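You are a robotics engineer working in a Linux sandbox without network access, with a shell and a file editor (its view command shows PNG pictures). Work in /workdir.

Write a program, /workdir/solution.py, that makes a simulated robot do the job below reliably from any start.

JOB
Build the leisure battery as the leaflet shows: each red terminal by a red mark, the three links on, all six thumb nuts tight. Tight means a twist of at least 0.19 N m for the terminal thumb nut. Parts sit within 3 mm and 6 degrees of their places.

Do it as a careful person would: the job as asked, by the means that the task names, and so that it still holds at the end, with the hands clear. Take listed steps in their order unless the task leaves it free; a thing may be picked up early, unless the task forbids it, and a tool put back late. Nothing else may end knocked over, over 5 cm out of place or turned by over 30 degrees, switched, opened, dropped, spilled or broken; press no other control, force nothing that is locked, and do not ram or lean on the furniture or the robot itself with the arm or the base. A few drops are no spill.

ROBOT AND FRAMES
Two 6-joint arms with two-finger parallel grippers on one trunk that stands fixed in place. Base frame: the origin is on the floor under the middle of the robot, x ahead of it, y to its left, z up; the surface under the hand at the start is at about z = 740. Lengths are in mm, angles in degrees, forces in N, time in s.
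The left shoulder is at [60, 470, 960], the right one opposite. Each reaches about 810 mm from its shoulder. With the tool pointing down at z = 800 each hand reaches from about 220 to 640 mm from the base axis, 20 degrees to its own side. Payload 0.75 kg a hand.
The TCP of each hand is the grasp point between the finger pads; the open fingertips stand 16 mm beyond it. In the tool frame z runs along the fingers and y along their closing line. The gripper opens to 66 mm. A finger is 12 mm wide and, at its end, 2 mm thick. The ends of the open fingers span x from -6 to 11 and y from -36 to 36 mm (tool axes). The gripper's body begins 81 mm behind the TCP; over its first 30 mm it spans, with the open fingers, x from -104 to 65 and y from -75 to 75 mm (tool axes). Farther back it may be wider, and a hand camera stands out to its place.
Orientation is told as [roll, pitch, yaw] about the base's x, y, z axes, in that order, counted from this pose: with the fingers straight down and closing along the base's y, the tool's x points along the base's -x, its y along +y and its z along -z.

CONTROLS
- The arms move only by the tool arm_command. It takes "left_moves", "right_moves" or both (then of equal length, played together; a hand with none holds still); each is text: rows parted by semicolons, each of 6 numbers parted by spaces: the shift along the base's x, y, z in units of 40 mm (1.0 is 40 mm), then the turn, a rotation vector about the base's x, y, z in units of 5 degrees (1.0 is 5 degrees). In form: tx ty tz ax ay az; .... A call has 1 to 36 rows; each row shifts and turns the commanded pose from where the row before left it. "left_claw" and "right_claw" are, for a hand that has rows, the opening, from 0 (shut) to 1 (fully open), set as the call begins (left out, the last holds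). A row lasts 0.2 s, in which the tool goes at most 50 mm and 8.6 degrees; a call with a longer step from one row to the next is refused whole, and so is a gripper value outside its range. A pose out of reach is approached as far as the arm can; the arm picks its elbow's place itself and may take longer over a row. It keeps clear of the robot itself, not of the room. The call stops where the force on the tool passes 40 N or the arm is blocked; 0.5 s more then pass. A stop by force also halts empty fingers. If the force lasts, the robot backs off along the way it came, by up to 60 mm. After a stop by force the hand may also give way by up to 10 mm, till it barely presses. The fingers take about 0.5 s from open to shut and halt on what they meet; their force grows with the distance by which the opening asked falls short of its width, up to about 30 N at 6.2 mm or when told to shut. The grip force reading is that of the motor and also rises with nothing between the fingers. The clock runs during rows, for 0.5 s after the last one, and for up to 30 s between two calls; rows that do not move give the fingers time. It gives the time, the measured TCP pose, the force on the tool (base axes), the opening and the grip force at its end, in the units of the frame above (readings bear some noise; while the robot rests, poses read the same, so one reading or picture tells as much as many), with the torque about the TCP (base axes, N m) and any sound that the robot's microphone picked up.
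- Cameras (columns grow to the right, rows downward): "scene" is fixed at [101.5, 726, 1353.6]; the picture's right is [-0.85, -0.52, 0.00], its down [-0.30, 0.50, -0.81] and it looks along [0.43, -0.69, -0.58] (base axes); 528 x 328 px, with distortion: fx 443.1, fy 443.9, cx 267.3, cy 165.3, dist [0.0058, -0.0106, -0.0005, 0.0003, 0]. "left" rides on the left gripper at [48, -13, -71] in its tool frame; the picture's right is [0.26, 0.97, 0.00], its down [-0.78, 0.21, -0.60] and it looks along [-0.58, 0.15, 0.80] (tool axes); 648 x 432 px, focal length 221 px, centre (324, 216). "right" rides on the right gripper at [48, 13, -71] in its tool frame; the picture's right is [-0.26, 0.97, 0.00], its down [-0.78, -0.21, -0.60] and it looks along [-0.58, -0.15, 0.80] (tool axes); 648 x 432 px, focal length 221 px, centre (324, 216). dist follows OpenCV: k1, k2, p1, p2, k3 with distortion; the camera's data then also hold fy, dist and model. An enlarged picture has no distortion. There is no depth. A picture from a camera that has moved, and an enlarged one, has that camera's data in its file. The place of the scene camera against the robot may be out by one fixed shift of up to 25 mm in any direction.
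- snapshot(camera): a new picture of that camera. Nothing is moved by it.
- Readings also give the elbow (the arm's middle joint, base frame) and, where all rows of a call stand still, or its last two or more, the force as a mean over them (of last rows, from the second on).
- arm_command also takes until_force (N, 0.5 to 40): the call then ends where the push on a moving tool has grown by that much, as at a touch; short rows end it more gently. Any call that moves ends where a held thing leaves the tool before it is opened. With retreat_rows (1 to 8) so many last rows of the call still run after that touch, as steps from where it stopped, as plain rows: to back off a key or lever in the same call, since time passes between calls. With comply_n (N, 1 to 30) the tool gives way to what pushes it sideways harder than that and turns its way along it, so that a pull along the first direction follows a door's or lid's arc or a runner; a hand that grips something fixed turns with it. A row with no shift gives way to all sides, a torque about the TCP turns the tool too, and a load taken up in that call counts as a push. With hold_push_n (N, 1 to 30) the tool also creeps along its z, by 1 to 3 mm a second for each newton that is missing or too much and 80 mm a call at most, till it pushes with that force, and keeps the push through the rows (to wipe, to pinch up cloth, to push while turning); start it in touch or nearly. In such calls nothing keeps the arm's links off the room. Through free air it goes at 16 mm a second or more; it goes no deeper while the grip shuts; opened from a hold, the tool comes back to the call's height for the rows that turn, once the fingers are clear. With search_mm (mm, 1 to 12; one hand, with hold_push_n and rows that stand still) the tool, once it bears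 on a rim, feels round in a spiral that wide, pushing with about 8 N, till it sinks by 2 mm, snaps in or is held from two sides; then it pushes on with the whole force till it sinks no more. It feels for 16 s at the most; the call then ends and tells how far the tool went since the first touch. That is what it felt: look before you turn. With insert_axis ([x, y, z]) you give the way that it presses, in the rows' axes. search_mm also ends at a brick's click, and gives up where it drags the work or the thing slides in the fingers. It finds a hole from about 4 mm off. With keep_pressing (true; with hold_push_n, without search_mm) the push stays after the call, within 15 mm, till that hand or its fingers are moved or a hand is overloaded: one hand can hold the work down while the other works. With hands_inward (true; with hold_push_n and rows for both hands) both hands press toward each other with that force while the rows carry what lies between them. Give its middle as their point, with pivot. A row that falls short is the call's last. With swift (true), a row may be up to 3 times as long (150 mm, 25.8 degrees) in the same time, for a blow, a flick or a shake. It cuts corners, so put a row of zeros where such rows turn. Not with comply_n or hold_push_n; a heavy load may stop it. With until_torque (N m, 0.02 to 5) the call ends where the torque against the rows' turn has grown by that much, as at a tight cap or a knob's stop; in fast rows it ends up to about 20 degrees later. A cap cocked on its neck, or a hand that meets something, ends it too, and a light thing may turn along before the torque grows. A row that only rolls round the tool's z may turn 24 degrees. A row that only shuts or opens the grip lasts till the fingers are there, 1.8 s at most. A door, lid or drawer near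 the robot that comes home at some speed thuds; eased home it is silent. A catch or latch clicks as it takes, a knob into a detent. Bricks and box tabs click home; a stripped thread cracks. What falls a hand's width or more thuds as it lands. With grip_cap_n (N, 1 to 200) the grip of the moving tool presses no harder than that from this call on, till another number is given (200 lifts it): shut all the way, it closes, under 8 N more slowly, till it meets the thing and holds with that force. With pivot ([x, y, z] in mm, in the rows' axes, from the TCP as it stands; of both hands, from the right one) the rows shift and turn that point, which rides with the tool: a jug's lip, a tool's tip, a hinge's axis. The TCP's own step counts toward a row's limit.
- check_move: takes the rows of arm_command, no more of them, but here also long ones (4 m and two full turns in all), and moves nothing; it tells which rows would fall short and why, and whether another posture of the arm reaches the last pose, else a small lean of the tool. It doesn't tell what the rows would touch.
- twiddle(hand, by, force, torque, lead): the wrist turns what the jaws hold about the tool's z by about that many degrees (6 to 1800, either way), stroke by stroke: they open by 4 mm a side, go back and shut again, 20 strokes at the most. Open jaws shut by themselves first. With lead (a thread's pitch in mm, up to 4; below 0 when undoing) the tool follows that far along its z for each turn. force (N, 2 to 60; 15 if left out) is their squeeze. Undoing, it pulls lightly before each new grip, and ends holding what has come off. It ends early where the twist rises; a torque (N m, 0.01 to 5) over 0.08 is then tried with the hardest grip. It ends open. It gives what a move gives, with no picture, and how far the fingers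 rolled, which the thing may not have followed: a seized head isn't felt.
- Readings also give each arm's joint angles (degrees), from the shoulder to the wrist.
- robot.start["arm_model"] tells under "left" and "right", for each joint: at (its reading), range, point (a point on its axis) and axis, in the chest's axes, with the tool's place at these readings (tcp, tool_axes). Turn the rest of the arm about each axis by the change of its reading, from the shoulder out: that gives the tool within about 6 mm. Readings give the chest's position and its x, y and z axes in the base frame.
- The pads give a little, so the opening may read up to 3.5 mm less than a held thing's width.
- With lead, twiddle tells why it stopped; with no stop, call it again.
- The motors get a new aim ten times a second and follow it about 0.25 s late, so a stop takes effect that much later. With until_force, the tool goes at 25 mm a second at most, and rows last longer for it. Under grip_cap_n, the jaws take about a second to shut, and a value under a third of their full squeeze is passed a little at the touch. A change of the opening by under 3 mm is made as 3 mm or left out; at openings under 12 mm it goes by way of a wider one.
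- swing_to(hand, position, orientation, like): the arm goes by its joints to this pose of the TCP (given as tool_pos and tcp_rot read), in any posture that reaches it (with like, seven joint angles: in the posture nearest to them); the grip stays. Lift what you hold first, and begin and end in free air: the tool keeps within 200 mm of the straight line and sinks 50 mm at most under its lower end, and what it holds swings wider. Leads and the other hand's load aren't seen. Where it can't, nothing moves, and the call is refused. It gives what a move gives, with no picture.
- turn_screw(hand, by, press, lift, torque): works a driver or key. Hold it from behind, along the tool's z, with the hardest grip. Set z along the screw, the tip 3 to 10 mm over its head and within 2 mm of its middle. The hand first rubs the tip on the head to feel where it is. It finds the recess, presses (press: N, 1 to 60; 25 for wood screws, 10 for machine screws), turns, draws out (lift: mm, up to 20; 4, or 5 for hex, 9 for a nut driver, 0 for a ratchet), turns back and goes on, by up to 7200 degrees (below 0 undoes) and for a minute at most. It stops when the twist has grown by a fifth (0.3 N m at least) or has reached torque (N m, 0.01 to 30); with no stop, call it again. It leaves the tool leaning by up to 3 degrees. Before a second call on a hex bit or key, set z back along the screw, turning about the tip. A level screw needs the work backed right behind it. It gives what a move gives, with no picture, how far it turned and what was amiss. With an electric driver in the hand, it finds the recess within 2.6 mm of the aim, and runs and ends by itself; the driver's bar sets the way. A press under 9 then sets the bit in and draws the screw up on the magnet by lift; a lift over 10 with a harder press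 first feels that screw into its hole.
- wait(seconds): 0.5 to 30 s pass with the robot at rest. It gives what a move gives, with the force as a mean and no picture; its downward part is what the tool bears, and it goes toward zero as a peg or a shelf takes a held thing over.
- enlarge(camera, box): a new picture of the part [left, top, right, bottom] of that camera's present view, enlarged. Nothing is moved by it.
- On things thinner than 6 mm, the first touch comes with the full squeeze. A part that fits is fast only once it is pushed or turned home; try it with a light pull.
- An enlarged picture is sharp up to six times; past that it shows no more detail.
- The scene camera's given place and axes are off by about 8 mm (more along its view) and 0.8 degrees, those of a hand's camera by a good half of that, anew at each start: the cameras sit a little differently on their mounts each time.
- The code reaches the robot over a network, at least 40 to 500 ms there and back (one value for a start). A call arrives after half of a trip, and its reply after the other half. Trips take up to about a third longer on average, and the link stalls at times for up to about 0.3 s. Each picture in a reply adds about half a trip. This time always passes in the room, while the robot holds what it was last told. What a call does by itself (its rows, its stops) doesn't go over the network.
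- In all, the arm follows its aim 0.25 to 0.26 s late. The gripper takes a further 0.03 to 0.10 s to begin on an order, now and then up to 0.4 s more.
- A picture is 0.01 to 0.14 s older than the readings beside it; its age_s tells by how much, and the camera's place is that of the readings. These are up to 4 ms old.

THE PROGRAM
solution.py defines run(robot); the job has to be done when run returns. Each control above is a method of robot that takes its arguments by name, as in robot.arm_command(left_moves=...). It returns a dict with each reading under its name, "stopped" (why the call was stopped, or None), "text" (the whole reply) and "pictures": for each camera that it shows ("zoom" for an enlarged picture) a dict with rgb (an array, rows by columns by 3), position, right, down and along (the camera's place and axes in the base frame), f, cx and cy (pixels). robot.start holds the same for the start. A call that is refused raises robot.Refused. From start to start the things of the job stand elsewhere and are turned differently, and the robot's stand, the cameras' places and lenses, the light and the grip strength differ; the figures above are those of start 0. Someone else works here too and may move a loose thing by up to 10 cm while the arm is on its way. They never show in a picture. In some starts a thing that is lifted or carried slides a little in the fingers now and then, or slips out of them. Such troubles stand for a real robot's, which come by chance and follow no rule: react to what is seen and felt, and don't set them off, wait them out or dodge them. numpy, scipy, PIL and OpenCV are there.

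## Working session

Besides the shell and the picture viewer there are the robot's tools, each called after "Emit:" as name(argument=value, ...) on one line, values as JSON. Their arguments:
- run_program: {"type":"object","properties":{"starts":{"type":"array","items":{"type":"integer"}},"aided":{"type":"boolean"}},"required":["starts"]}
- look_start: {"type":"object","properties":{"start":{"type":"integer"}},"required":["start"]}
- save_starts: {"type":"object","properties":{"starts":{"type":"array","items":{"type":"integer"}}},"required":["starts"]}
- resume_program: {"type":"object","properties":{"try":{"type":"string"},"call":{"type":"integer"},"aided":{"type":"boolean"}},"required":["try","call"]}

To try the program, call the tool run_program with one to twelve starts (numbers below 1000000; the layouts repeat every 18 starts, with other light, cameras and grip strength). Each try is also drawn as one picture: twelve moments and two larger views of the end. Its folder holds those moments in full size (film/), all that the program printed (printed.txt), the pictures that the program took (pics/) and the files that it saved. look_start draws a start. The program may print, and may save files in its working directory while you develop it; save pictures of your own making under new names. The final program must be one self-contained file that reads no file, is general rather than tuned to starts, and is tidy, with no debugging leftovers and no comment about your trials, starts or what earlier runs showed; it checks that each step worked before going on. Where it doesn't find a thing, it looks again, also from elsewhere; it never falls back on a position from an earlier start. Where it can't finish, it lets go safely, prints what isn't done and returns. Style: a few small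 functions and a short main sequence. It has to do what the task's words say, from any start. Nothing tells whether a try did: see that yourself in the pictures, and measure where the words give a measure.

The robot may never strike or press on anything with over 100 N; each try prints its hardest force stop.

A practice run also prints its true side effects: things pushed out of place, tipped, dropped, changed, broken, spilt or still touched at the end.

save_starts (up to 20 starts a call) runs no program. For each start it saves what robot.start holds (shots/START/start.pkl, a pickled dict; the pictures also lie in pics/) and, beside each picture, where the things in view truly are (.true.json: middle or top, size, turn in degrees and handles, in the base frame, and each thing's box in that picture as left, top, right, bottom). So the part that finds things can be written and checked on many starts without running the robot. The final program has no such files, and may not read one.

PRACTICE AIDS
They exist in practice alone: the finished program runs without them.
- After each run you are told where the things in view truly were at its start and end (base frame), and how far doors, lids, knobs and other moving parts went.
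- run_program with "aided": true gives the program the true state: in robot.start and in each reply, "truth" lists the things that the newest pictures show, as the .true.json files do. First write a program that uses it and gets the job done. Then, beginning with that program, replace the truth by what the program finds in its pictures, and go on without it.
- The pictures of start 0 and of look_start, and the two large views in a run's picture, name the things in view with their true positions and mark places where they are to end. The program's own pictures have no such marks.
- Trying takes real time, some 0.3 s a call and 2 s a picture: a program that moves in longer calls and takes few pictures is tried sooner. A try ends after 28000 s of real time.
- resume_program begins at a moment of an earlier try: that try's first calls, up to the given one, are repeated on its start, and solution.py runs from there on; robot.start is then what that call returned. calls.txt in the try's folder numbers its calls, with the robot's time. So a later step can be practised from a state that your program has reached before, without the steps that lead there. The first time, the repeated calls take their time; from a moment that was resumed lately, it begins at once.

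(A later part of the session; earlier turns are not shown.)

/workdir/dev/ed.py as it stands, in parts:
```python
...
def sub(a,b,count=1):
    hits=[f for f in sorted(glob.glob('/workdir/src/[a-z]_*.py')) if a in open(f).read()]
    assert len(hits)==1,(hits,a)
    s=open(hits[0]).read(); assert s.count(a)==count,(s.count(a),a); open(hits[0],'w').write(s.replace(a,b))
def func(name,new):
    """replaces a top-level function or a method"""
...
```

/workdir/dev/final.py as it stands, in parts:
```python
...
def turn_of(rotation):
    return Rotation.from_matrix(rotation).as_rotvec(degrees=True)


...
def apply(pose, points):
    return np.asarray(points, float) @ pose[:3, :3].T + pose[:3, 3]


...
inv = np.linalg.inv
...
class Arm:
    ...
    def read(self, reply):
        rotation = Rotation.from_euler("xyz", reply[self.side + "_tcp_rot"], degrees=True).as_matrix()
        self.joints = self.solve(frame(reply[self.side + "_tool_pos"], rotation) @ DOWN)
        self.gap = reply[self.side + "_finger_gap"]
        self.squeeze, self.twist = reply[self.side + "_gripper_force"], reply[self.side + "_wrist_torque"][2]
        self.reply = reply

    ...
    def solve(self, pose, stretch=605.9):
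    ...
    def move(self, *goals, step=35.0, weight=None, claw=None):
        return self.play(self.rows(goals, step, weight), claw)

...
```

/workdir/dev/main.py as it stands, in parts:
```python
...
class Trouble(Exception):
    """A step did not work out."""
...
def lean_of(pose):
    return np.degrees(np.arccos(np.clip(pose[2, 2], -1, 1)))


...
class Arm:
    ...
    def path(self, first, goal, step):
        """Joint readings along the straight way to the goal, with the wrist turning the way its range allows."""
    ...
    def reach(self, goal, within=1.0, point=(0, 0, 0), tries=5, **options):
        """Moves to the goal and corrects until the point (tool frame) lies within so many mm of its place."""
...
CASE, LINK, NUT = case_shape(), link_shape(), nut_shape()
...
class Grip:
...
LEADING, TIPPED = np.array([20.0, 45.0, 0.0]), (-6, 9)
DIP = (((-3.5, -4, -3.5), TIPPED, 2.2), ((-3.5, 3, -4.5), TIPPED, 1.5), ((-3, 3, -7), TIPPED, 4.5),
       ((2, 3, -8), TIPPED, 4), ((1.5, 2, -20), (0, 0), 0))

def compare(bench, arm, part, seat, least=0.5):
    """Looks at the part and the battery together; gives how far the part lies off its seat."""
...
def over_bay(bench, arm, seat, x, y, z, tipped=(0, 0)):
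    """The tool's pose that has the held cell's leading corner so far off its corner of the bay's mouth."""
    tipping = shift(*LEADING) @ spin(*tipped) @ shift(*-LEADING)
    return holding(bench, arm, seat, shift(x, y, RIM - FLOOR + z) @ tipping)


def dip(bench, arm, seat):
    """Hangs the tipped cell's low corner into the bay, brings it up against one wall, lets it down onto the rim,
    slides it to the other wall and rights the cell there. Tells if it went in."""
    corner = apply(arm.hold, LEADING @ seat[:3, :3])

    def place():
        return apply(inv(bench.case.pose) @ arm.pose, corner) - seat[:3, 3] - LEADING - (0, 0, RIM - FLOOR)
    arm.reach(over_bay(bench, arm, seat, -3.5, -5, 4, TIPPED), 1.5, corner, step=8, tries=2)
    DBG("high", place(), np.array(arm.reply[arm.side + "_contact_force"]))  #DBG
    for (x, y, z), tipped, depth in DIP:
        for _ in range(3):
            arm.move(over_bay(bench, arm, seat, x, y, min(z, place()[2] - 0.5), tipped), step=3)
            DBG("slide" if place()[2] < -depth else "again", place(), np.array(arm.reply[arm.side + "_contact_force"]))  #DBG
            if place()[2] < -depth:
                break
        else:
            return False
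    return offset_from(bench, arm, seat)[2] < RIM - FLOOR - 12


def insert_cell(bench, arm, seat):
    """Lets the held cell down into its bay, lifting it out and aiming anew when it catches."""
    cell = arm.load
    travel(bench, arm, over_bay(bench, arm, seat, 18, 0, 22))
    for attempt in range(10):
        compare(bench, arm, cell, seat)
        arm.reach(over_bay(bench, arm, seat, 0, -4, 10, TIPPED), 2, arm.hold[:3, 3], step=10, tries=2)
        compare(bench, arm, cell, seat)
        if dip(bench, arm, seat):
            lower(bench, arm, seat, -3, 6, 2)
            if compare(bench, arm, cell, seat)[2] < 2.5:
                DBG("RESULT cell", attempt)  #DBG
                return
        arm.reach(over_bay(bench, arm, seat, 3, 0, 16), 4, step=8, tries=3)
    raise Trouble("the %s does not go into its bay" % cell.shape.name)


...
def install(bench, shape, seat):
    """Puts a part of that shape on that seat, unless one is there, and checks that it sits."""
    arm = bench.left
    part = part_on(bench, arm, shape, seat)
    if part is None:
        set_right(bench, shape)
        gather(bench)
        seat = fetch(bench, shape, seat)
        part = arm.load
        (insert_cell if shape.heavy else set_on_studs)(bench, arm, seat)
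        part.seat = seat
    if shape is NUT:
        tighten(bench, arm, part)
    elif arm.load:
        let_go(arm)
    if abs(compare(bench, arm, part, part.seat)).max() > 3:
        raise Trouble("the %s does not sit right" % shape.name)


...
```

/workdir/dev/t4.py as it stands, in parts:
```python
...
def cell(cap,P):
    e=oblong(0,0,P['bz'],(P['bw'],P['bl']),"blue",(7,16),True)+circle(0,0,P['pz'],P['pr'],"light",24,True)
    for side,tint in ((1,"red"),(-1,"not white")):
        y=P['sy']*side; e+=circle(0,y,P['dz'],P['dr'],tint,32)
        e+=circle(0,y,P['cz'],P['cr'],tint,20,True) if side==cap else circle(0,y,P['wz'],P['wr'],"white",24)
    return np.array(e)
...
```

```bash
cd /workdir; grep -n -E "high|slide|again|RESULT cell|compare|STOP|DONE|lower" runs/048_start131/dbg.txt | head -150 | cut -c1-200
```

```text
29:62 compare 0.97 71 0.99 162 err [19.1 -0.2 57.7] [-0.1 -0.2 -0.1] case [-0.2 -0.1  1.4] hold [ 1.5 -0.1 99.8]
31:64 compare 0.97 72 1.00 146 err [ 1.1 -2.5 55.9] [-5.9  9.   0.1] case [-0.2  0.2 -0.2] hold [ 1.4  0.  99.9]
34:66 high [-2.3 -1.4  7.1] [ 3.1 -2.2 -8.8]
35:67 slide [-4.9 -6.5 -6. ] [ 0.  -0.2 -4. ]
36:68 slide [-2.6  1.4 -5.5] [-7.   2.2 -5.7]
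37:69 slide [-1.6  2.2 -8.4] [ 2.8 -2.  -5. ]
38:70 slide [-0.4  4.8 -6.3] [-6.8  2.6 -5. ]
39:71 slide [  1.4   4.9 -20.9] [ 7.4 -1.7 -7.6]
40:72 lower [-0.2  1.3  9.9] [ 7.5 -2.6 -7.2]
41:73 lower [-0.6 -1.5  3.1] [-1.9  0.7 -4.8]
42:74 lower [-0.7 -1.7 -0.5] [-4.4  0.3  0.8]
43:75 lower [ 0.6  1.8 -1.7] [-6.4  3.9 16.2]
44:76 lower [ 1.   3.4 -3.8] [-7.6  3.6 17.5]
45:77 compare 0.97 71 1.00 110 err [ 0.3  1.2 -0.4] [ 0.2  0.1 -0. ] case [-0.3 -0.3 -0.8] hold [ 4.   0.6 97.3]
46:77 RESULT cell 0
47:80 compare 0.92 106 0.95 128 err [-0.1  1.1 -0.3] [ 0.1 -0.  -0.1] case [0.1 0.4 0.2] hold [  4.6   4.5 128.6]
48:80 DONE minus cell 108.30
60:94 compare 0.99 87 0.96 220 err [-14.3  -0.4  59.1] [-1.   0.3 -0.4] case [ 0.9 -4.9  0.5] hold [ 2.2 -1.2 98.3]
62:96 compare 0.99 93 0.99 201 err [ 1.7  3.8 56.5] [  6.1 -10.4   0.1] case [ 0.  -0.  -0.2] hold [ 2.1  0.7 98.5]
65:98 high [-3.1 -3.8  6.2] [ 2.2 -0.6 -9.4]
66:99 slide [-3.1 -3.8 -4.3] [ 0.1 -0.7 -4.5]
67:100 slide [-1.9  0.7 -4.2] [-6.9  3.5 -5.1]
68:101 slide [-2.6  2.4 -9.6] [ 0.4 -1.4 -3.3]
69:102 slide [-1.3  4.2 -7.4] [-9.1  4.3 -5.8]
70:103 slide [  0.9   7.1 -16.2] [ 4.1 -1.2 -3. ]
71:104 lower [ 0.8  2.3 15. ] [ 2.2  0.  -4.1]
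72:105 lower [ 0.2 -1.6  4.5] [ 1.4  1.1 -3.3]
73:106 lower [ 0.3 -2.2  0.2] [-2.   0.4  3. ]
74:107 lower [ 0.8 -0.2 -0.5] [-7.6  2.5 15.6]
75:108 lower [ 1.3  1.4 -2.1] [-10.    3.7  22.9]
76:109 lower [ 1.8  1.8 -2.3] [-14.1   5.6  27.3]
77:110 lower [ 1.8  1.9 -2.4] [-17.3   6.6  32.3]
78:111 compare 0.99 91 0.99 139 err [ 0.1 -0.9  0. ] [-0.4 -0.6  0.1] case [-0.5 -0.7 -0.9] hold [ 3.6  2.1 96.9]
79:111 RESULT cell 0
80:114 compare 1.00 135 0.99 149 err [ 0.7 -0.7  0.2] [-0.4 -0.6 -0.2] case [-0.3  0.3  0.7] hold [  1.7   0.7 115.7]
81:114 DONE link cell 156.80
90:125 compare 0.99 94 0.97 330 err [17.3  2.1 56. ] [ 0.6 -0.2 -0.3] case [-1.1  0.4  1.4] hold [  1.6   0.9 101.2]
93:128 compare 0.96 91 0.97 312 err [ 0.8 -3.8 55.8] [-6.   9.5 -0.1] case [ 0.1  0.1 -0.3] hold [  1.8   1.2 101.2]
96:130 high [-3.2 -4.3  5.8] [ 7.5 -4.6 -6.6]
97:131 again [-4.1 -3.6 -1.9] [ 1.2  0.3 -4.3]
98:132 slide [-3.6 -3.  -3.6] [-6.8  3.1 -5.5]
99:133 slide [-1.8  0.8 -3.8] [-6.9  3.4 -6.1]
100:134 slide [-3.4  0.6 -9.5] [-0.3 -1.2 -2.7]
101:135 slide [-1.7  4.8 -7.7] [-6.5  4.2 -3.5]
102:136 slide [  1.5  10.1 -13.2] [ 4.5 -1.5 -0.2]
103:137 lower [ 0.3  0.4 17.2] [ 2.   1.7 -4.2]
104:138 lower [ 0.1 -2.   4.6] [ 1.6  1.  -3.6]
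105:139 lower [ 0.5 -2.4  0.2] [-0.9  0.8  2.1]
106:140 lower [ 1.5 -1.  -0.4] [-6.1  3.6 15.3]
107:141 lower [ 1.2  0.6 -0.7] [-10.    4.6  17.6]
108:142 compare 1.00 90 0.95 184 err [-0.6  1.8 -0.3] [ 1.1  0.8 -0.1] case [-0.5 -0.4 -0.3] hold [  1.2   2.7 101.1]
109:142 RESULT cell 0
110:145 compare 0.96 139 0.98 212 err [-0.3  1.6 -0.1] [ 1.   0.7 -0.1] case [0.2 0.4 0.4] hold [  2.5   3.9 132.1]
111:145 DONE link cell 199.60
120:156 compare 0.92 63 0.94 408 err [-12.8  -6.1  58.9] [-1.1  0.2 -0. ] case [-3.1 -6.  -0.2] hold [  1.8  -0.7 100.8]
123:159 compare 0.92 72 0.92 409 err [-1.1  1.1 55.4] [ 5.5 -9.6 -0.4] case [-0.1 -0.1 -0.2] hold [  1.9   0.8 100.8]
126:161 high [-2.7 -2.8  5.3] [ 2.7 -2.2 -8.1]
127:162 slide [-4.4 -6.3 -5.1] [ 2.1 -1.1 -4.9]
128:163 again [-2.6  5.1  0.2] [-7.8  4.1 -6.4]
129:164 slide [-1.   2.8 -1.8] [-5.1  3.   0.4]
130:165 slide [-1.4  2.  -4.6] [-3.4  0.7  6.4]
131:166 slide [ 0.1  4.5 -4.4] [-9.9  6.1  2.4]
132:167 slide [ 2.5  7.5 -4.6] [-5.5  3.5 14.8]
135:170 compare 0.91 69 0.92 358 err [ -3.2 -10.3  47.5] [-8.  -0.2 -2. ] case [-0.3 -0.   0.6] hold [-10.5  -0.1  98.7]
138:173 compare 0.91 76 0.92 275 err [ 0.2  6.5 56.9] [ 6.7 -9.4 -0.3] case [ 0.8 -0.2 -0.8] hold [-10.2   0.3  98.5]
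141:175 high [-5.1 -4.2  0.3] [10.5 -6.3 -9.4]
142:176 slide [-3.  -6.5 -8.5] [ 22.1 -13.2  -8.8]
143:177 again [-1.   9.5 11.6] [-10.    4.1  -5.9]
144:178 again [-3.7  4.9 -1. ] [-8.9  5.4 -4. ]
145:179 slide [-2.6  1.8 -2.3] [-9.9  5.7 -1.5]
146:180 again [-0.3  3.5 -4.2] [-5.1  2.7  2.7]
147:181 slide [-1.4  0.5 -5.5] [-10.8   3.8   2.9]
148:182 slide [ 1.2  2.  -5.6] [-11.9   5.9   6.2]
149:183 slide [ 2.8  6.1 -4.7] [-6.8  4.7 16.1]
152:186 compare 0.93 67 0.95 283 err [ -1.9 -11.1  49.3] [-8.4 -0.8 -1.4] case [-1.   0.2  0.5] hold [-22.8  -0.3  95. ]
155:189 compare 0.94 69 0.96 169 err [ 6.8 15.4 49.6] [ 4.2 -8.9 -1.4] case [ 0.6 -1.1 -0.3] hold [-25.8  -2.   94.1]
158:191 high [ -9.6 -17.7   2.7] [ 1.4 -4.2 -3. ]
159:192 slide [-10.6 -21.4  -7.4] [-9.8 -0.4 -1.5]
160:193 slide [ -9.1 -10.   -6.7] [-10.2  -0.5  -1. ]
161:194 slide [-15.2 -12.4  -6. ] [ 11.2 -11.2   1.4]
162:195 slide [-14.4 -11.9  -6.6] [-0.4 -4.   8.6]
163:196 slide [ 0.5  1.5 -3.7] [-8.4 -2.1 17.5]
167:200 compare 0.93 71 0.95 195 err [-2.   2.9 49.7] [ 0.9 -1.3  0.4] case [-0.5  1.3 -0.6] hold [-24.2  -1.   95.5]
170:203 compare 0.94 70 0.93 165 err [ 6.9 17.2 54.7] [ 5.2 -7.9 -0.5] case [ 0.6 -1.2  0.4] hold [-25.4  -2.7  95.2]
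173:205 high [-13.7 -16.2   5.4] [12.3 -8.8 -5.9]
174:206 slide [-12.7 -19.7  -4.1] [ 0.7 -4.9  3.7]
175:207 slide [ -8.  -17.1  -6.7] [ 6.4 -7.3 10.5]
176:208 slide [ -9.8 -17.5  -7.1] [-8.  -2.7  8.4]
177:209 slide [-10.3 -17.3  -7.1] [-1.3 -6.5 12.7]
178:210 slide [ 0.   1.3 -4.3] [-5.5 -4.  18.6]
182:214 compare 0.97 68 0.93 203 err [ 1.6  3.1 53.1] [ 1.7 -1.5 -1.2] case [-0.8  0.9 -0.5] hold [-22.3  -1.   96.2]
185:217 compare 0.97 67 0.94 163 err [ 6.7 20.1 47. ] [ 5.2 -8.1 -1.1] case [ 0.7 -0.7  0.7] hold [-24.7  -3.2  95.6]
188:219 high [-13.4 -19.2  -1.9] [-4.1 -1.7 -4.9]
189:220 slide [-13.9 -22.8  -7. ] [ 7.4 -9.3  4.9]
190:221 slide [-12.5 -15.5  -6.6] [-7.1 -1.5  0.6]
191:222 slide [-13.2 -15.6  -6.3] [-9.7 -2.9  4.6]
192:223 slide [-13.3 -13.6  -6.3] [-4.5 -3.   6.1]
193:224 slide [ 1.6  1.4 -4.2] [-3.8 -2.7 16.4]
197:228 compare 0.96 70 0.95 196 err [-2.4  9.1 52.4] [ 3.3 -1.2 -0.8] case [-0.6  0.7 -0.8] hold [-19.4  -1.5  97.8]
200:231 compare 0.97 68 0.94 177 err [ 7.  18.3 41.2] [ 5.1 -8.9 -1.1] case [ 0.8 -0.9  0.9] hold [-22.2  -3.3  97. ]
203:233 high [-15.8  -8.8  12.7] [ 6.4 -4.6 -9.6]
204:234 slide [-13.5 -14.5  -2.8] [-9.8  2.8 -4.2]
205:235 slide [-12.5 -13.5  -2.6] [-9.2  1.7 -3.4]
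206:236 slide [-11.5 -16.7  -5.9] [ 1.2 -4.6  9.2]
207:237 slide [-10.5 -16.   -6. ] [ 5.3 -5.2 15.6]
208:238 slide [ 9.2  3.1 -2.1] [ 0.9 -4.  14.1]
212:242 compare 0.91 66 0.92 189 err [ 3.2  8.9 39.9] [ 4.1 -2.3 -5.1] case [-1.1  0.7 -0.6] hold [-16.9  -0.1 100.4]
215:245 compare 0.93 67 0.95 204 err [ 2.4  7.9 55.4] [ 5.7 -8.2 -0.1] case [ 1.5 -0.4  1.1] hold [-16.8  -0.2 100.5]
218:247 high [-6.1 -9.8 -6.2] [15.4 -7.9 -8.4]
219:248 slide [-6.3 -5.3 -6.1] [ 3.6 -1.9 -5.9]
220:249 again [-7.4 -3.3  0.6] [-8.2  4.  -6. ]
221:250 slide [-7.4 -5.6 -6.8] [-9.2  4.  -1.2]
222:251 slide [-5.1 -6.  -8.5] [ 7.1 -5.7  0.9]
223:252 slide [-4.7 -7.2 -9.4] [ 3.3 -3.4 -4.3]
224:253 slide [13.6  0.3 -5.9] [ 3.4 -4.2  7.1]
228:257 compare 0.90 69 0.95 200 err [-3.9  3.4 52.3] [ 1.8  0.2 -1. ] case [-1.2  0.9 -0.8] hold [-13.8  -0.5 101.8]
231:260 compare 0.90 68 0.95 208 err [ 3.4  7.9 53.8] [ 6.2 -8.9 -0.2] case [ 0.8 -1.   0.8] hold [-13.7  -0.3 101.8]
233:261 high [-2.8 -5.8  3.1] [-8.7  5.4 -6.4]
234:262 slide [-4.6 -9.2 -8.8] [-3.3  1.  -3.1]
235:263 slide [-1.2  0.7 -8.5] [-5.7  1.9 -5.1]
236:264 slide [ -5.5  -3.2 -11.1] [13.3 -8.7 -7.8]
237:265 slide [-4.7 -0.1 -5.2] [-10.5   4.5  -3.6]
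238:266 slide [ -0.8   2.5 -25.1] [ 7.7 -3.2 -3.7]
239:267 lower [-0.2  1.9  5.5] [ 9.4 -4.1 -6.7]
240:268 lower [-0.7  1.2  2.4] [-1.5  1.2 -3.7]
241:269 lower [ 0.8 -0.2  0.5] [-10.9   5.4   1.1]
242:270 lower [ 1.7 -0.8 -0.5] [-9.1  4.9 11.7]
243:271 lower [ 1.4  0.1 -1.1] [-7.9  4.6 17.5]
244:272 compare 0.96 70 0.91 206 err [ 0.3 -0.6 -0.1] [-0.5 -1.3 -0.2] case [-0.7  0.4 -1.3] hold [-14.1   1.9 101.9]
245:272 RESULT cell 7
246:275 compare 0.97 109 0.96 225 err [ 0.2 -0.6 -0.3] [-0.5 -0.9 -0.2] case [-0.5  0.3  0.2] hold [-17.2   2.4 128.9]
247:275 DONE plus cell 387.50
275:339 compare 0.96 54 0.94 201 err [-4.5 -4.5 30.5] [-0.9 -0.6 -0.4] case [-11.3   1.7   0.5] hold [ 2.5  0.4 17. ]
277:341 compare 0.96 55 0.87 178 err [-1.6  0.8 18.1] [-0.3  0.2  0.1] case [-0.2 -0.1 -0.2] hold [ 2.5  0.4 17. ]
278:342 lower [ 0.2  0.5 16.3] [-4.8  1.2 -0.3]
279:343 lower [-0.6 -0.4 13.8] [-0.2 -0.2  1.6]
280:344 lower [-0.5 -0.3 11.7] [ 0.4 -0.1  1.7]
281:345 lower [-0.1  0.1  8.5] [1.4 0.4 2.1]
282:346 lower [-0.2 -0.9  6.4] [0.2 0.7 1.6]
283:347 lower [1.  0.6 3. ] [ 0.5 -0.3  2. ]
284:348 lower [ 0.3 -0.3  1.7] [0.6 0.2 0.9]
285:349 lower [ 0.  -0.7  0.4] [-3.8 -0.4  4.5]
286:350 compare 0.76 51 0.87 159 err [-0.3 -0.  -0.2] [ 0.4  0.2 -0. ] case [-0.3  0.1 -0.1] hold [ 2.2  0.7 17.5]
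288:353 compare 0.75 65 0.93 239 err [ 0.1  0.2 -0. ] [ 0.1  0.4 -0.4] case [ 0.5  0.3 -0. ] hold [ 1.1 -1.2 47.8]
289:353 DONE link 508.80
311:383 compare 0.89 55 0.77 218 err [-0.1 -4.6 27.8] [-0.8 -0.5 -0.3] case [-7.3 -2.4 -0. ] hold [ 2.6  0.5 18.2]
313:385 compare 0.89 55 0.82 189 err [-0.   0.7 19.4] [ 0.5  0.1 -0.4] case [ 0.1 -0.4  0.3] hold [ 2.4  0.5 18.6]
314:386 lower [-0.7 -0.2 17. ] [ 0.2 -0.4  2. ]
315:387 lower [-0.4  0.2 14. ] [0.5 0.3 0.7]
316:388 lower [-0.6 -0.6 11.3] [1.  0.8 1.7]
```

```bash
cd /workdir; cat dev/tdips.py dev/ed.py dev/mk.py dev/exp_link.py dev/exp_dip.py dev/stub.py; cat tmp/t4.py
```

```text
import glob,re,sys,numpy as np
np.set_printoptions(precision=1,suppress=True,linewidth=200)
ok,bad=[],[]
for f in sorted(sum((glob.glob('/workdir/runs/%03d_*/dbg.txt'%int(a)) for a in sys.argv[1:]),[])):
    cur=None
    for l in list(open(f))+['0 high [0 0 0] [0 0 0]']:
        w=l.split()
        if len(w)<2: continue
        if w[1]=='high' or 'RESULT cell' in l:
            if cur is not None: (ok if 'RESULT' in l else bad).append((f[14:26],cur))
            cur=[] if w[1]=='high' else None
        elif w[1] in('slide','again') and cur is not None: cur.append((w[1],*[np.array(x.split(),float) for x in re.findall(r'\[([^\]]*)\]',l)]))
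S=lambda c:[x for x in c if x[0]=='slide']
X=np.array([S(c)[-2][1] for _,c in ok]); print(len(ok),'ok: x,y,z before righting pct 0,5,25,50,75,100\n',np.percentile(X,[0,5,25,50,75,100],axis=0).T)
for f,c in bad: print(f,len(c),len(S(c)),*[x[1] for x in c[-4:]],c[-2][2] if len(c)>1 else '')
import glob
def sub(a,b,count=1):
    hits=[f for f in sorted(glob.glob('/workdir/src/[a-z]_*.py')) if a in open(f).read()]
    assert len(hits)==1,(hits,a)
    s=open(hits[0]).read(); assert s.count(a)==count,(s.count(a),a); open(hits[0],'w').write(s.replace(a,b))
def func(name,new):
    """replaces a top-level function or a method"""
    import re
    for f in sorted(glob.glob('/workdir/src/[a-z]_*.py')):
        L=open(f).read().split('\n')
        ind=len(new)-len(new.lstrip(' '))
        for i,l in enumerate(L):
            if re.match(r' {%d}(def|class) %s\b'%(ind,name),l):
                j=i+1
                while j<len(L) and (not L[j].strip() or len(L[j])-len(L[j].lstrip())>ind): j+=1
                while not L[j-1].strip(): j-=1
                L[i:j]=new.rstrip('\n').split('\n'); open(f,'w').write('\n'.join(L)); return
    raise KeyError(name)
import glob,sys
src="".join(open(f).read() for f in sorted(glob.glob('/workdir/src/[a-z]_*.py')))
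open('/workdir/dev/main.py','w').write(src.replace("TABLE = 740.0","from dbg import DBG, TAP\nTABLE = 740.0",1))
open('/workdir/dev/final.py','w').write("".join(l for l in src.splitlines(True) if not l.rstrip().endswith('#DBG')))
from exp_dip import *
import pickle,glob
def start(robot,run,n):
    robot=TAP(robot); B=Bench(robot); S=sorted(glob.glob('/workdir/runs/%s/ov/*state.pkl'%run))
    load_state(B,[f for f in S if int(f[-14:-10])<=n][-1]); B.once_bare|=pickle.load(open(S[0],'rb'))['bare']
    for a in B.arms: a.read(robot.start)
    return B
def tell(B,word='copper'):
    r=max((a.reply for a in B.arms),key=lambda r:r['t']); DBG('TRUTH',[(t['centre'],t['yaw'],t['tilt']) for t in r.get('truth',[]) if word in t['name']])
def lay(B,link,angle=80):
    """stands an upright link on its edge"""
    G=[]
    for yaw in (90,-90):
        for first,last in ((-34,45),(45,-34)):
            g=Grip(yaw,first,4,16,30,18,spin(z=yaw)[:2,0]*np.sign(first)*1.5); p=spin(z=yaw)@shift(z=8)@spin(y=first-last)@shift(z=-8)@spin(z=-yaw)
            g.landing=shift(z=-apply(p,LINK.edges[:,:3])[:,2].min())@p; G.append(g)
    for _ in range(3):
        plan=plan_carry(B,link,grips=G)
        if plan: carry(B,*plan); B.things.remove(link); B.things.append(Thing(LYING_LINK,upright(*plan[3][:2,3]))); return
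        plan=plan_carry(B,link,then=G)
        if not plan: DBG('NOPLAN'); return
        carry(B,*plan)
import sys; sys.path[:0]=['/workdir/dev']
import main
from main import *
from dbg import DBG,TAP
import dbg
def load_state(B,path):
    import pickle
    BY={s.name:s for s in (CASE,*CELLS,LINK,NUT,*FALLEN)}
    S=pickle.load(open(path,'rb'))
    for a,d in zip(B.arms,S['arms']): a.__dict__.update(d); a.calibrated=True
    B.things=[]
    for name,pose,home,seat in S['things']:
        t=Thing(BY[name],pose); t.home,t.seat=home,seat; B.things.append(t)
    B.case=B.things[0]; B.bare,B.usable,B.surveys=S['bare'],S['usable'],S['surveys']; B.once_bare=B.bare.copy()
def trial(robot,state,n=10,noise=1.2,variants=None):
    robot=TAP(robot); B=Bench(robot); load_state(B,state); arm=B.left; dbg.STATE['pics']=False
    shape,seat=STEPS[len(B.seated())]
    seat=fetch(B,shape,seat); cell=arm.load; rng=np.random.default_rng(1); variants=variants or [(TIPPED,DIP)]; out=[[] for v in variants]
    travel(B,arm,over_bay(B,arm,seat,18,0,22))
    for k in range(n*len(variants)):
        main.TIPPED,main.DIP=variants[k%len(variants)]
        compare(B,arm,cell,seat)
        arm.reach(over_bay(B,arm,seat,0,-4,10,main.TIPPED),2,arm.hold[:3,3],step=10,tries=2)
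        compare(B,arm,cell,seat)
        e=rng.normal(0,noise,2); DBG('NOISE',k%len(variants),e); keep=B.case.pose; B.case.pose=keep@shift(*e)
        ok=dip(B,arm,seat); out[k%len(variants)].append(int(ok)); B.case.pose=keep
        arm.move(shift(z=20)@arm.pose,step=8)
        arm.reach(over_bay(B,arm,seat,3,0,16),4,step=8,tries=3)
    print(out)
T=(-6,9); A=((-3.5,-4,-3.5),T,2.2),((-3.5,3,-4.5),T,1.5),((-3,3,-7),T,4.5),((2,3,-8),T,4)
U=(-9,9)
VAR=[(T,A+(((1,3,-13),(-6,0),0),((1,2,-21),(0,0),0))),(T,A+(((1.5,2,-20),(0,0),0),)),
 (U,(((-3.5,-6,-3.5),U,2.2),((-3,-6,-7),U,4.5),((2,-6,-8),U,4),((1,-6,-10),(-9,0),0),((0.5,3,-11),(-9,0),0),((0.5,2,-21),(0,0),0)))]
import sys; sys.path[:0]=['/workdir/dev']
from main import *
import sys; sys.path[:0]=['/workdir/dev']
from replay import *
from main import *
np.set_printoptions(precision=1,suppress=True,linewidth=200)
r,name,a,b=sys.argv[1],sys.argv[2],int(sys.argv[3]),int(sys.argv[4]); R=recs(r); D={}
for l in open(rdir(r)+'/dbg.txt'):
    if l.split()[1] in('high','slide','again','STOP','lower','RESULT'): D[int(l.split()[0])]=' '.join(l.split()[1:])[:60]
for n in range(a,b):
    T=R[n][2].get('truth',[]); c=[t for t in T if t['name']=='cell case']; t=[t for t in T if name in t['name']]
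    if c and t and n in D:
        case=upright(*c[0]['centre'][:2],c[0]['yaw']); t=max(t,key=lambda t:t['centre'][2])
        print(n,'case',c[0]['centre'],c[0]['yaw'],'cell',apply(inv(case),t['centre']),(t['yaw']-c[0]['yaw']+90)%180-90,t['tilt'],D[n])
print({k:v for k,v in t.items()})
```

```bash
cd /workdir; cat > tmp/e.py <<'EOF'
import sys; sys.path[:0]=['/workdir/dev']
from ed import *
sub("""DIP = (((-3.5, -4, -3.5), TIPPED, 2.2), ((-3.5, 3, -4.5), TIPPED, 1.5), ((-3, 3, -7), TIPPED, 4.5),
       ((2, 3, -8), TIPPED, 4), ((1.5, 2, -20), (0, 0), 0))""",
"""DIP = (((-3.5, -4, -3.5), TIPPED, -9, 2.2), ((-3.5, 3, -4.5), TIPPED, -9, 1.5), ((-3, 3, -7), TIPPED, -9, 4.5),
       ((2, 3, -8), TIPPED, -2.6, 4), ((1.5, 2, -20), (0, 0), -9, 0))""")
sub("for (x, y, z), tipped, depth in DIP:","for (x, y, z), tipped, least_x, depth in DIP:")
sub("""            DBG("slide" if place()[2] < -depth else "again", place(), np.array(arm.reply[arm.side + "_contact_force"]))  #DBG
            if place()[2] < -depth:""","""            DBG("slide" if place()[2] < -depth and place()[0] > least_x else "again", place(), np.array(arm.reply[arm.side + "_contact_force"]))  #DBG
            if place()[0] > least_x and place()[2] < -depth:""")
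sub("""        compare(bench, arm, cell, seat)
        arm.reach(over_bay(bench, arm, seat, 0, -4, 10, TIPPED), 2""","""        compare(bench, arm, cell, seat)
        if attempt and lean_of(arm.grip.pose @ arm.hold) > 8:
            raise Trouble("the %s has swivelled in the fingers" % cell.shape.name)
        arm.reach(over_bay(bench, arm, seat, 0, -4, 10, TIPPED), 2""")
sub("""    if abs(compare(bench, arm, part, part.seat)).max() > 3:""","""    if (abs(compare(bench, arm, part, part.seat)) > (3, 3, 4 if shape is NUT else 3)).any():""")
EOF
python3 tmp/e.py; python3 dev/mk.py; grep -n -E "DONE|RESULT cell|high" runs/048_start125/dbg.txt | head -30 | cut -c1-150; ls runs/048_start125/ov/*state*; grep -n "STOP" runs/048_start124/dbg.txt
```

```text
15:43 high [-3.3 -4.3  5.2] [-4.5  4.3 -5.6]
27:54 RESULT cell 0
29:57 DONE minus cell 87.30
47:76 high [-4.3 -6.   3.8] [-3.5  3.5 -5.8]
59:87 RESULT cell 0
61:90 DONE link cell 136.40
77:107 high [-4.2 -4.8  7.4] [ 3.8 -5.5 -7.8]
89:118 RESULT cell 0
91:121 DONE link cell 183.90
105:136 high [-4.8 -5.2  4.2] [ 2.8 -5.8 -6.8]
117:147 high [-3.6 -4.3  3.3] [ 0.3  0.7 -4.1]
131:159 high [-4.  -5.6  3.5] [ 0.1  0.9 -5.2]
145:171 high [-4.  -5.2  6.7] [ 0.3 -1.4 -9.9]
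159:183 high [-4.1 -4.5  6.9] [ 0.3 -1.2 -9.7]
171:193 high [-3.4 -6.1  2.5] [ 0.2 -0.1 -3.1]
185:205 high [-3.6 -3.3  4.2] [-2.   3.4 -5.6]
198:216 high [-3.5 -4.6  6.2] [ 0.5 -1.9 -9.3]
212:228 high [-3.4 -4.9  4.6] [-3.5  4.8 -5.5]
224:239 RESULT cell 8
226:242 DONE plus cell 348.40
252:270 DONE link 386.20
289:315 DONE link 450.70
325:363 DONE link 524.70
392:480 DONE nut 752.70
450:568 DONE nut 905.70
506:654 DONE nut 1068.80
564:743 DONE nut 1231.00
626:834 DONE nut 1399.00
685:923 DONE nut 1560.80
runs/048_start125/ov/0028_state.pkl
runs/048_start125/ov/0057_state.pkl
runs/048_start125/ov/0090_state.pkl
runs/048_start125/ov/0121_state.pkl
runs/048_start125/ov/0242_state.pkl
runs/048_start125/ov/0270_state.pkl
runs/048_start125/ov/0315_state.pkl
runs/048_start125/ov/0363_state.pkl
runs/048_start125/ov/0407_state.pkl
runs/048_start125/ov/0480_state.pkl
runs/048_start125/ov/0568_state.pkl
runs/048_start125/ov/0654_state.pkl
runs/048_start125/ov/0743_state.pkl
runs/048_start125/ov/0834_state.pkl
runs/048_start125/ov/0923_state.pkl
127:175 STOP left [395.3 247.  876.3] stopped in row 4 (left hand): the held thing left the tool; the commanded pose is now the 
196:288 STOP right [ 392.3 -148.2  781.5] stopped in row 5 (right hand): the held thing left the tool; the commanded pose is now the
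250:408 STOP right [ 449.4 -215.8  761.3] stopped in row 1 (right hand): the force on the tool passed its limit at 54 N (the reading
339:565 STOP left [270.4 146.2 866.2] stopped in row 22 (left hand): the torque grew by the amount asked; the commanded pose is 
410:671 STOP left [271.1  99.1 864.4] stopped in row 21 (left hand): the torque grew by the amount asked; the commanded pose is 
468:764 STOP left [216.2  99.8 867.8] stopped in row 23 (left hand): the torque grew by the amount asked; the commanded pose is 
523:850 STOP left [215.3  52.1 864.2] stopped in row 23 (left hand): the torque grew by the amount asked; the commanded pose is 
582:940 STOP left [271.3  56.2 865.5] stopped in row 24 (left hand): the torque grew by the amount asked; the commanded pose is 
645:1033 STOP left [274.3  15.7 865.6] stopped in row 13 (left hand): the torque grew by the amount asked; the commanded pose is 
652:1049 STOP left [273.1  17.1 865.4] stopped in row 9 (left hand): the torque grew by the amount asked; the commanded pose is n
657:1063 STOP left [272.1  13.3 864.8] stopped in row 5 (left hand): the torque grew by the amount asked; the commanded pose is n
662:1077 STOP left [271.   16.4 864.6] stopped in row 4 (left hand): the torque grew by the amount asked; the commanded pose is n
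```

```bash
cd /workdir; sed -n 238,256p runs/048_start124/dbg.txt | cut -c1-260; sed -n 640,672p runs/048_start124/dbg.txt | cut -c1-200; grep -n -B8 -A3 "missed the nut" runs/048_start125/dbg.txt | cut -c1-220
```

```text
395 RESULT link 0 [-2.2 -1.3 -1.3]
398 compare 0.94 63 0.88 269 err [-0.7 -0.9  1.2] [ 0.1  0.2 -0.4] case [0.5 0.2 0. ] hold [-1.1  2.7 42.6]
398 DONE link 660.70
398 carry link right 0.00 [ 461.7 -223.1] [372.   0.]
400 reach right [ 0.9  0.1 -1.3] [-0.   0.1  0.1] [ 0.  -0.1 -0.1  0.1  0.1  0.2]
401 locate link 0.84 68 [-4.5  5.5 -0.6] [-0.6  1.1]
402 reach right [-0.5 -1.2  0.3] [-0.  -0.2 -0. ] [ 0.1 -0.1  0.2 -0.2 -0.   0.2]
403 locate link 0.83 75 [ 0.2 -2.1  0.6] [-0.2 -0.7]
404 reach right [-0.3  1.5 -3.3] [ 0.1  0.3 -0.1] [-0.3 -0.4 -0.1  0.3  0.3 -0.6]
405 reach right [-0.2  2.  -3.2] [-0.2  0.3 -0.4] [-0.2 -0.4  0.  -0.   0.  -0.6]
406 reach right [-0.1  1.8 -3.2] [-0.2  0.3 -0.4] [-0.2 -0.4  0.1 -0.   0.  -0.5]
407 reach right [-0.1  2.  -3.2] [-0.2  0.1 -0.4] [-0.1 -0.3 -0.2 -0.2  0.3 -0.4]
408 STOP right [ 449.4 -215.8  761.3] stopped in row 1 (right hand): the force on the tool passed its limit at 54 N (the reading
408 grasp link 22.10 0.10 [ 2.5 -5.3 -3.3]
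408 TROUBLE link Trouble('the fingers missed the link')
440 survey 5 16 case 243 58 -90; nut 351 -286 5; nut 327 -227 -0; nut 485 -305 0; nut 437 -384 0; nut 411 -280 -0; link 455 -220 76; nut 605 -318 0; [-0.1 -0.2  0.5 -0.7 -1.3 -0.4] [-1.4  0.  -0.3  2.6  2.6 -1.5]
440 carry link right 0.00 [ 455.3 -220.4] [384. -12.]
442 reach right [0.1 1.7 0.5] [-0.1  0.1 -0.2] [ 0.1 -0.1  0.2  0.  -0.1 -0. ]
443 locate link 0.97 75 [-1.  -0.2  0.4] [0.1 0.4]
1025 stroke 5 2.77 5.46 23.70 0.03 [ 2.2  1.4 31.6]
1028 compare 0.95 60 0.95 140 err [-0.8 -0.2  1.7] [ 0.6  0.5 -0.2] case [-0.2 -0.4 -0. ] hold [-0.  -0.7 53.9]
1030 reach left [-0.6  0.6  5.6] [-0.1 -0.2  0.1] [-0.   0.4  0.3 -0.  -0.6  0. ]
1031 reach left [-1.2  0.2  2.7] [-0.2 -0.7 -0.2] [ 0.   0.5 -0.3  0.   0.6 -0.2]
1032 reach left [ 0.4 -0.5 -0.3] [ 0.  -0.1  0.3] [ 0.   0.2 -0.3  0.   0.3  0.3]
1033 STOP left [274.3  15.7 865.6] stopped in row 13 (left hand): the torque grew by the amount asked; the commanded pose is 
1033 stroke 6 1.67 5.74 23.70 -0.05 [ 0.2 -2.9 32.1]
1041 snug [11.  5.  8.  9. 10.  6.  8.  7.] 23.70
1044 compare 0.90 60 0.89 130 err [-0.4 -0.1  0.7] [ 0.7  0.5 -0.3] case [-0.5 -0.2 -0.3] hold [-3.4  2.1 44. ]
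1046 reach left [ 1.  -0.9 -0.8] [ 0.1  0.  -0. ] [ 0.   0.1 -0.4  0.1  0.2 -0. ]
1047 reach left [-1.4  2.   2.5] [-0.1 -0.4 -0.2] [-0.2  0.1  0.3 -0.1 -0.  -0.3]
1048 reach left [ 0.4 -0.3 -0. ] [0.  0.1 0.4] [ 0.  -0.   0.   0.  -0.2  0.4]
1049 STOP left [273.1  17.1 865.4] stopped in row 9 (left hand): the torque grew by the amount asked; the commanded pose is n
1049 stroke 7 0.65 5.91 23.70 -0.10 [ 1.5 -2.8 31.9]
1057 snug [11. 11. 11. 13. 18. 18. 15. 21.] 23.70
1060 compare 0.90 60 0.90 134 err [-0.9 -0.   1.3] [ 0.7  0.5 -0.3] case [0.1 0.6 0.2] hold [ 3.7 -0.1 40.8]
1062 reach left [ 1.2 -0.2 -0.6] [ 0.1  0.  -0. ] [-0.1  0.2 -0.4  0.1  0.2 -0.1]
1063 STOP left [272.1  13.3 864.8] stopped in row 5 (left hand): the torque grew by the amount asked; the commanded pose is n
1063 stroke 8 1.32 5.93 24.00 -0.08 [-0.2 -0.3 31.3]
1071 snug [ 8. 13.  8.  3. 11. 16. 20. 26.] 23.40
1074 compare 0.92 60 0.89 147 err [-0.8 -0.1  1.3] [ 0.7  0.4 -0.3] case [ 0.1  0.  -0.1] hold [ 7.   0.7 51.4]
1076 reach left [ 0.4 -0.3 -0.3] [-0.1  0.  -0. ] [ 0.1  0.  -0.1 -0.1  0.1  0.1]
1077 STOP left [271.   16.4 864.6] stopped in row 4 (left hand): the torque grew by the amount asked; the commanded pose is n
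1077 stroke 9 1.31 5.94 23.70 -0.24 [ 2.7 -0.2 31.1]
1085 snug [16. 27. 33. 26. 29. 26. 22.  9.] 24.00
1085 RESULT tight 5.94
1088 compare 0.88 60 0.92 169 err [-0.8  0.2  1.1] [ 0.7  0.4 -0.2] case [-0.   0.6  0.9] hold [ 2.   0.5 62.8]
1088 DONE nut 1874.40
332-370 reach left [  1.5   0.6 -23.6] [-0.   0.1 -0.2] [ 0.1 -2.1 -0.6  0.1  2.7 -0.1]
333-371 reach left [  1.4   0.6 -23.4] [-0.   0.1 -0.2] [ 0.1 -2.1 -0.6  0.1  2.7 -0.1]
334-372 reach left [  1.4   0.6 -23.2] [-0.   0.1 -0.2] [ 0.1 -2.1 -0.6  0.1  2.7 -0.1]
335-373 reach left [  1.3   0.5 -23.1] [-0.   0.1 -0.2] [ 0.1 -2.1 -0.6  0.1  2.7 -0.1]
336-375 reach left [ -0.8   0.7 -17.1] [-0.4  0.1 -0.2] [-0.1 -1.8  0.1  0.1  1.3 -0.3]
337-376 reach left [ -0.7   0.6 -16.9] [-0.4  0.1 -0.2] [-0.1 -1.8  0.1  0.1  1.3 -0.3]
338-377 reach left [ -0.8   0.5 -16.6] [-0.4  0.1 -0.2] [-0.1 -1.8  0.2  0.1  1.2 -0.3]
339-377 grasp nut 31.30 0.00 [  1.    1.3 -16.6]
340:377 TROUBLE nut Trouble('the fingers missed the nut')
341-407 survey 2 16 case 342 162 -175; nut 414 -34 0; nut 329 -51 0; nut 350 -119 -0; nut 424 -188 0; nut 224 -63 -0; nut 512 -119 0; [ 0.1  0.2 -0.3  1.8  2.4  4.1] [ 0.6  0.1 -0.1  0.1 -0.9  1.4]
342-407 fetch nut 3.74 [223.7 -63.3]
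343-409 reach left [ 0.  -0.5 -2.9] [-0.4  0.2  0. ] [ 0.  -0.8  0.9  0.  -0.6 -0. ]
```

```bash
cd /workdir; cat > tmp/e.py <<'EOF'
import sys; sys.path[:0]=['/workdir/dev']
from ed import *
func("reach",'''    def reach(self, goal, within=1.0, point=(0, 0, 0), tries=5, **options):
        """Moves to the goal and corrects until the point (tool frame) lies within so many mm of its place,
        or the hand bears on something."""
        short = np.inf
        for _ in range(tries):
            stopped = self.move(goal, **options)
            error = inv(goal) @ self.pose
            miss, angle = apply(error, point) - point, np.linalg.norm(turn_of(error[:3, :3]))
            DBG("reach", self.side, miss, turn_of(error[:3, :3]), self.joints + self.bias - self.solve(goal))  #DBG
            bears, short = miss[2] < -2.5 and abs(miss[2] - short) < 0.25, miss[2]
            if stopped or bears or max(np.linalg.norm(miss * (1, 1, 0.4)), 0.8 * angle) < within:
                break
        return stopped
''')
EOF
python3 tmp/e.py; python3 dev/mk.py; awk 'length>120{print FILENAME":"FNR": "length": "$0}' dev/final.py; python3 -m pyflakes dev/final.py 2>&1 | head; python3 - <<'EOF'
import re,ast,collections
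s=open('/workdir/dev/final.py').read()
t=ast.parse(s)
names=collections.Counter(re.findall(r'[A-Za-z_]\w*',s))
for n in ast.walk(t):
    if isinstance(n,(ast.FunctionDef,ast.ClassDef)) and names[n.name]<2: print('unused def',n.name)
    if isinstance(n,ast.Name) and isinstance(n.ctx,ast.Store) and names[n.id]<2: print('unused name',n.id)
    if isinstance(n,ast.Attribute) and isinstance(n.ctx,ast.Store) and names[n.attr]<2: print('unused attr',n.attr)
for f in ast.walk(t):
    if isinstance(f,ast.FunctionDef):
        st={n.id for n in ast.walk(f) if isinstance(n,ast.Name) and isinstance(n.ctx,ast.Store)}|{a.arg for a in f.args.args}
        ld={n.id for n in ast.walk(f) if isinstance(n,ast.Name) and isinstance(n.ctx,ast.Load)}
        if st-ld-{'_','self'}: print(f.name,st-ld-{'_','self'})
print(len(s.splitlines()), sorted(((f.end_lineno-f.lineno+1,f.name) for f in ast.walk(t) if isinstance(f,ast.FunctionDef)),reverse=True)[:8])
EOF
```

```text
dev/final.py:252: 123:     return np.c_[apply(pose, edges[:, :3]), (edges[:, 3:12].reshape(-1, 3) @ pose[:3, :3].T).reshape(-1, 9), edges[:, 12:]]
dev/final.py:258: 122:     return np.vstack([circle(0, 0, high, radius, tint, count, FAR), *(moved(side, spin(z=a)) for a in range(0, 360, 16))])
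dev/final.py:343: 133:     return Shape(name, moved(edges, shift(z=height) @ spin(y=tilt)), blocks, ((-3, 0, 12), "yellow", 11, 0.09), nudges=3, plain=0.95)
dev/final.py:349: 125:     edges = oblong(*top, (12, 14), FAR) + oblong(*top, (4, 4), NEAR) + oblong(20, 0, 39.6, (24.2, 60.2), "not blue", (7, 14))
dev/final.py:355: 121:     """One shape of several, given as (shape, pose) and spotted by the last; those in bare only hide what lies behind."""
dev/final.py:359: 123:     return Shape(first.name, np.vstack(edges), np.vstack(blocks), (apply(pose, last.key[0]), *last.key[1:3], first.key[3]))
dev/final.py:594: 126:             found.append(Sighting(view, shape, fit(view, shape, guess, standing(view, guess, lean), reaches, others), others))
dev/final.py:749: 122:         parts = [(t.shape, frame(t.seat[:3, 3]) if t.shape is NUT else t.seat) for t in self.seated() if t is not without]
dev/final.py:780: 122:         shapes = [s for s in (*CELLS, LINK, NUT, *(FALLEN if self.case else ())) if seated.count(s.kind) < WANTED[s.kind]]
dev/final.py:809: 123:         found = [max(((self.support(s, g) * (s.share > 0.8), s.score, s) for s in g), key=lambda f: f[:2]) for g in groups]
dev/final.py:913: 125:         pose, grip = pivot @ spin(y=-angle) @ inv(pivot), Grip(yaw + facing, tilt, tips, width, width + 16, 24, pivot[:2, 3])
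dev/final.py:936: 130: MOVING_GRIPS["lying link"] = [Grip(yaw, tilt, 3, 16, 36, 18, (11, 0)) for yaw, tilt in ((0, -15), (0, -30), (180, 15), (180, 30))]
dev/final.py:938: 130:     UPTURNED_LINK: turning_grips(UPTURNED_LINK, 106, 3, 18, 24, (0, 180)), LYING_LINK: turning_grips(LYING_LINK, 79, 2.5, 16, 11),
dev/final.py:1096: 125:     """The arm, grip and free place with which to set the thing aside, or where the left arm has one of the grips in then."""
dev/final.py:1107: 124:         cost, arm, grip = min(((c + g.cost(a, pose @ g.landing, heights), a, g) for c, a, g in options), key=lambda o: o[0])
python3.13: No module named pyflakes
unused attr squeeze
set_on_studs {'attempt'}
1486 [(24, 'fetch'), (23, 'survey'), (22, 'compare'), (19, 'slides'), (19, 'identify'), (18, 'set_on_studs'), (18, 'plan_carry'), (18, 'map_table')]
```

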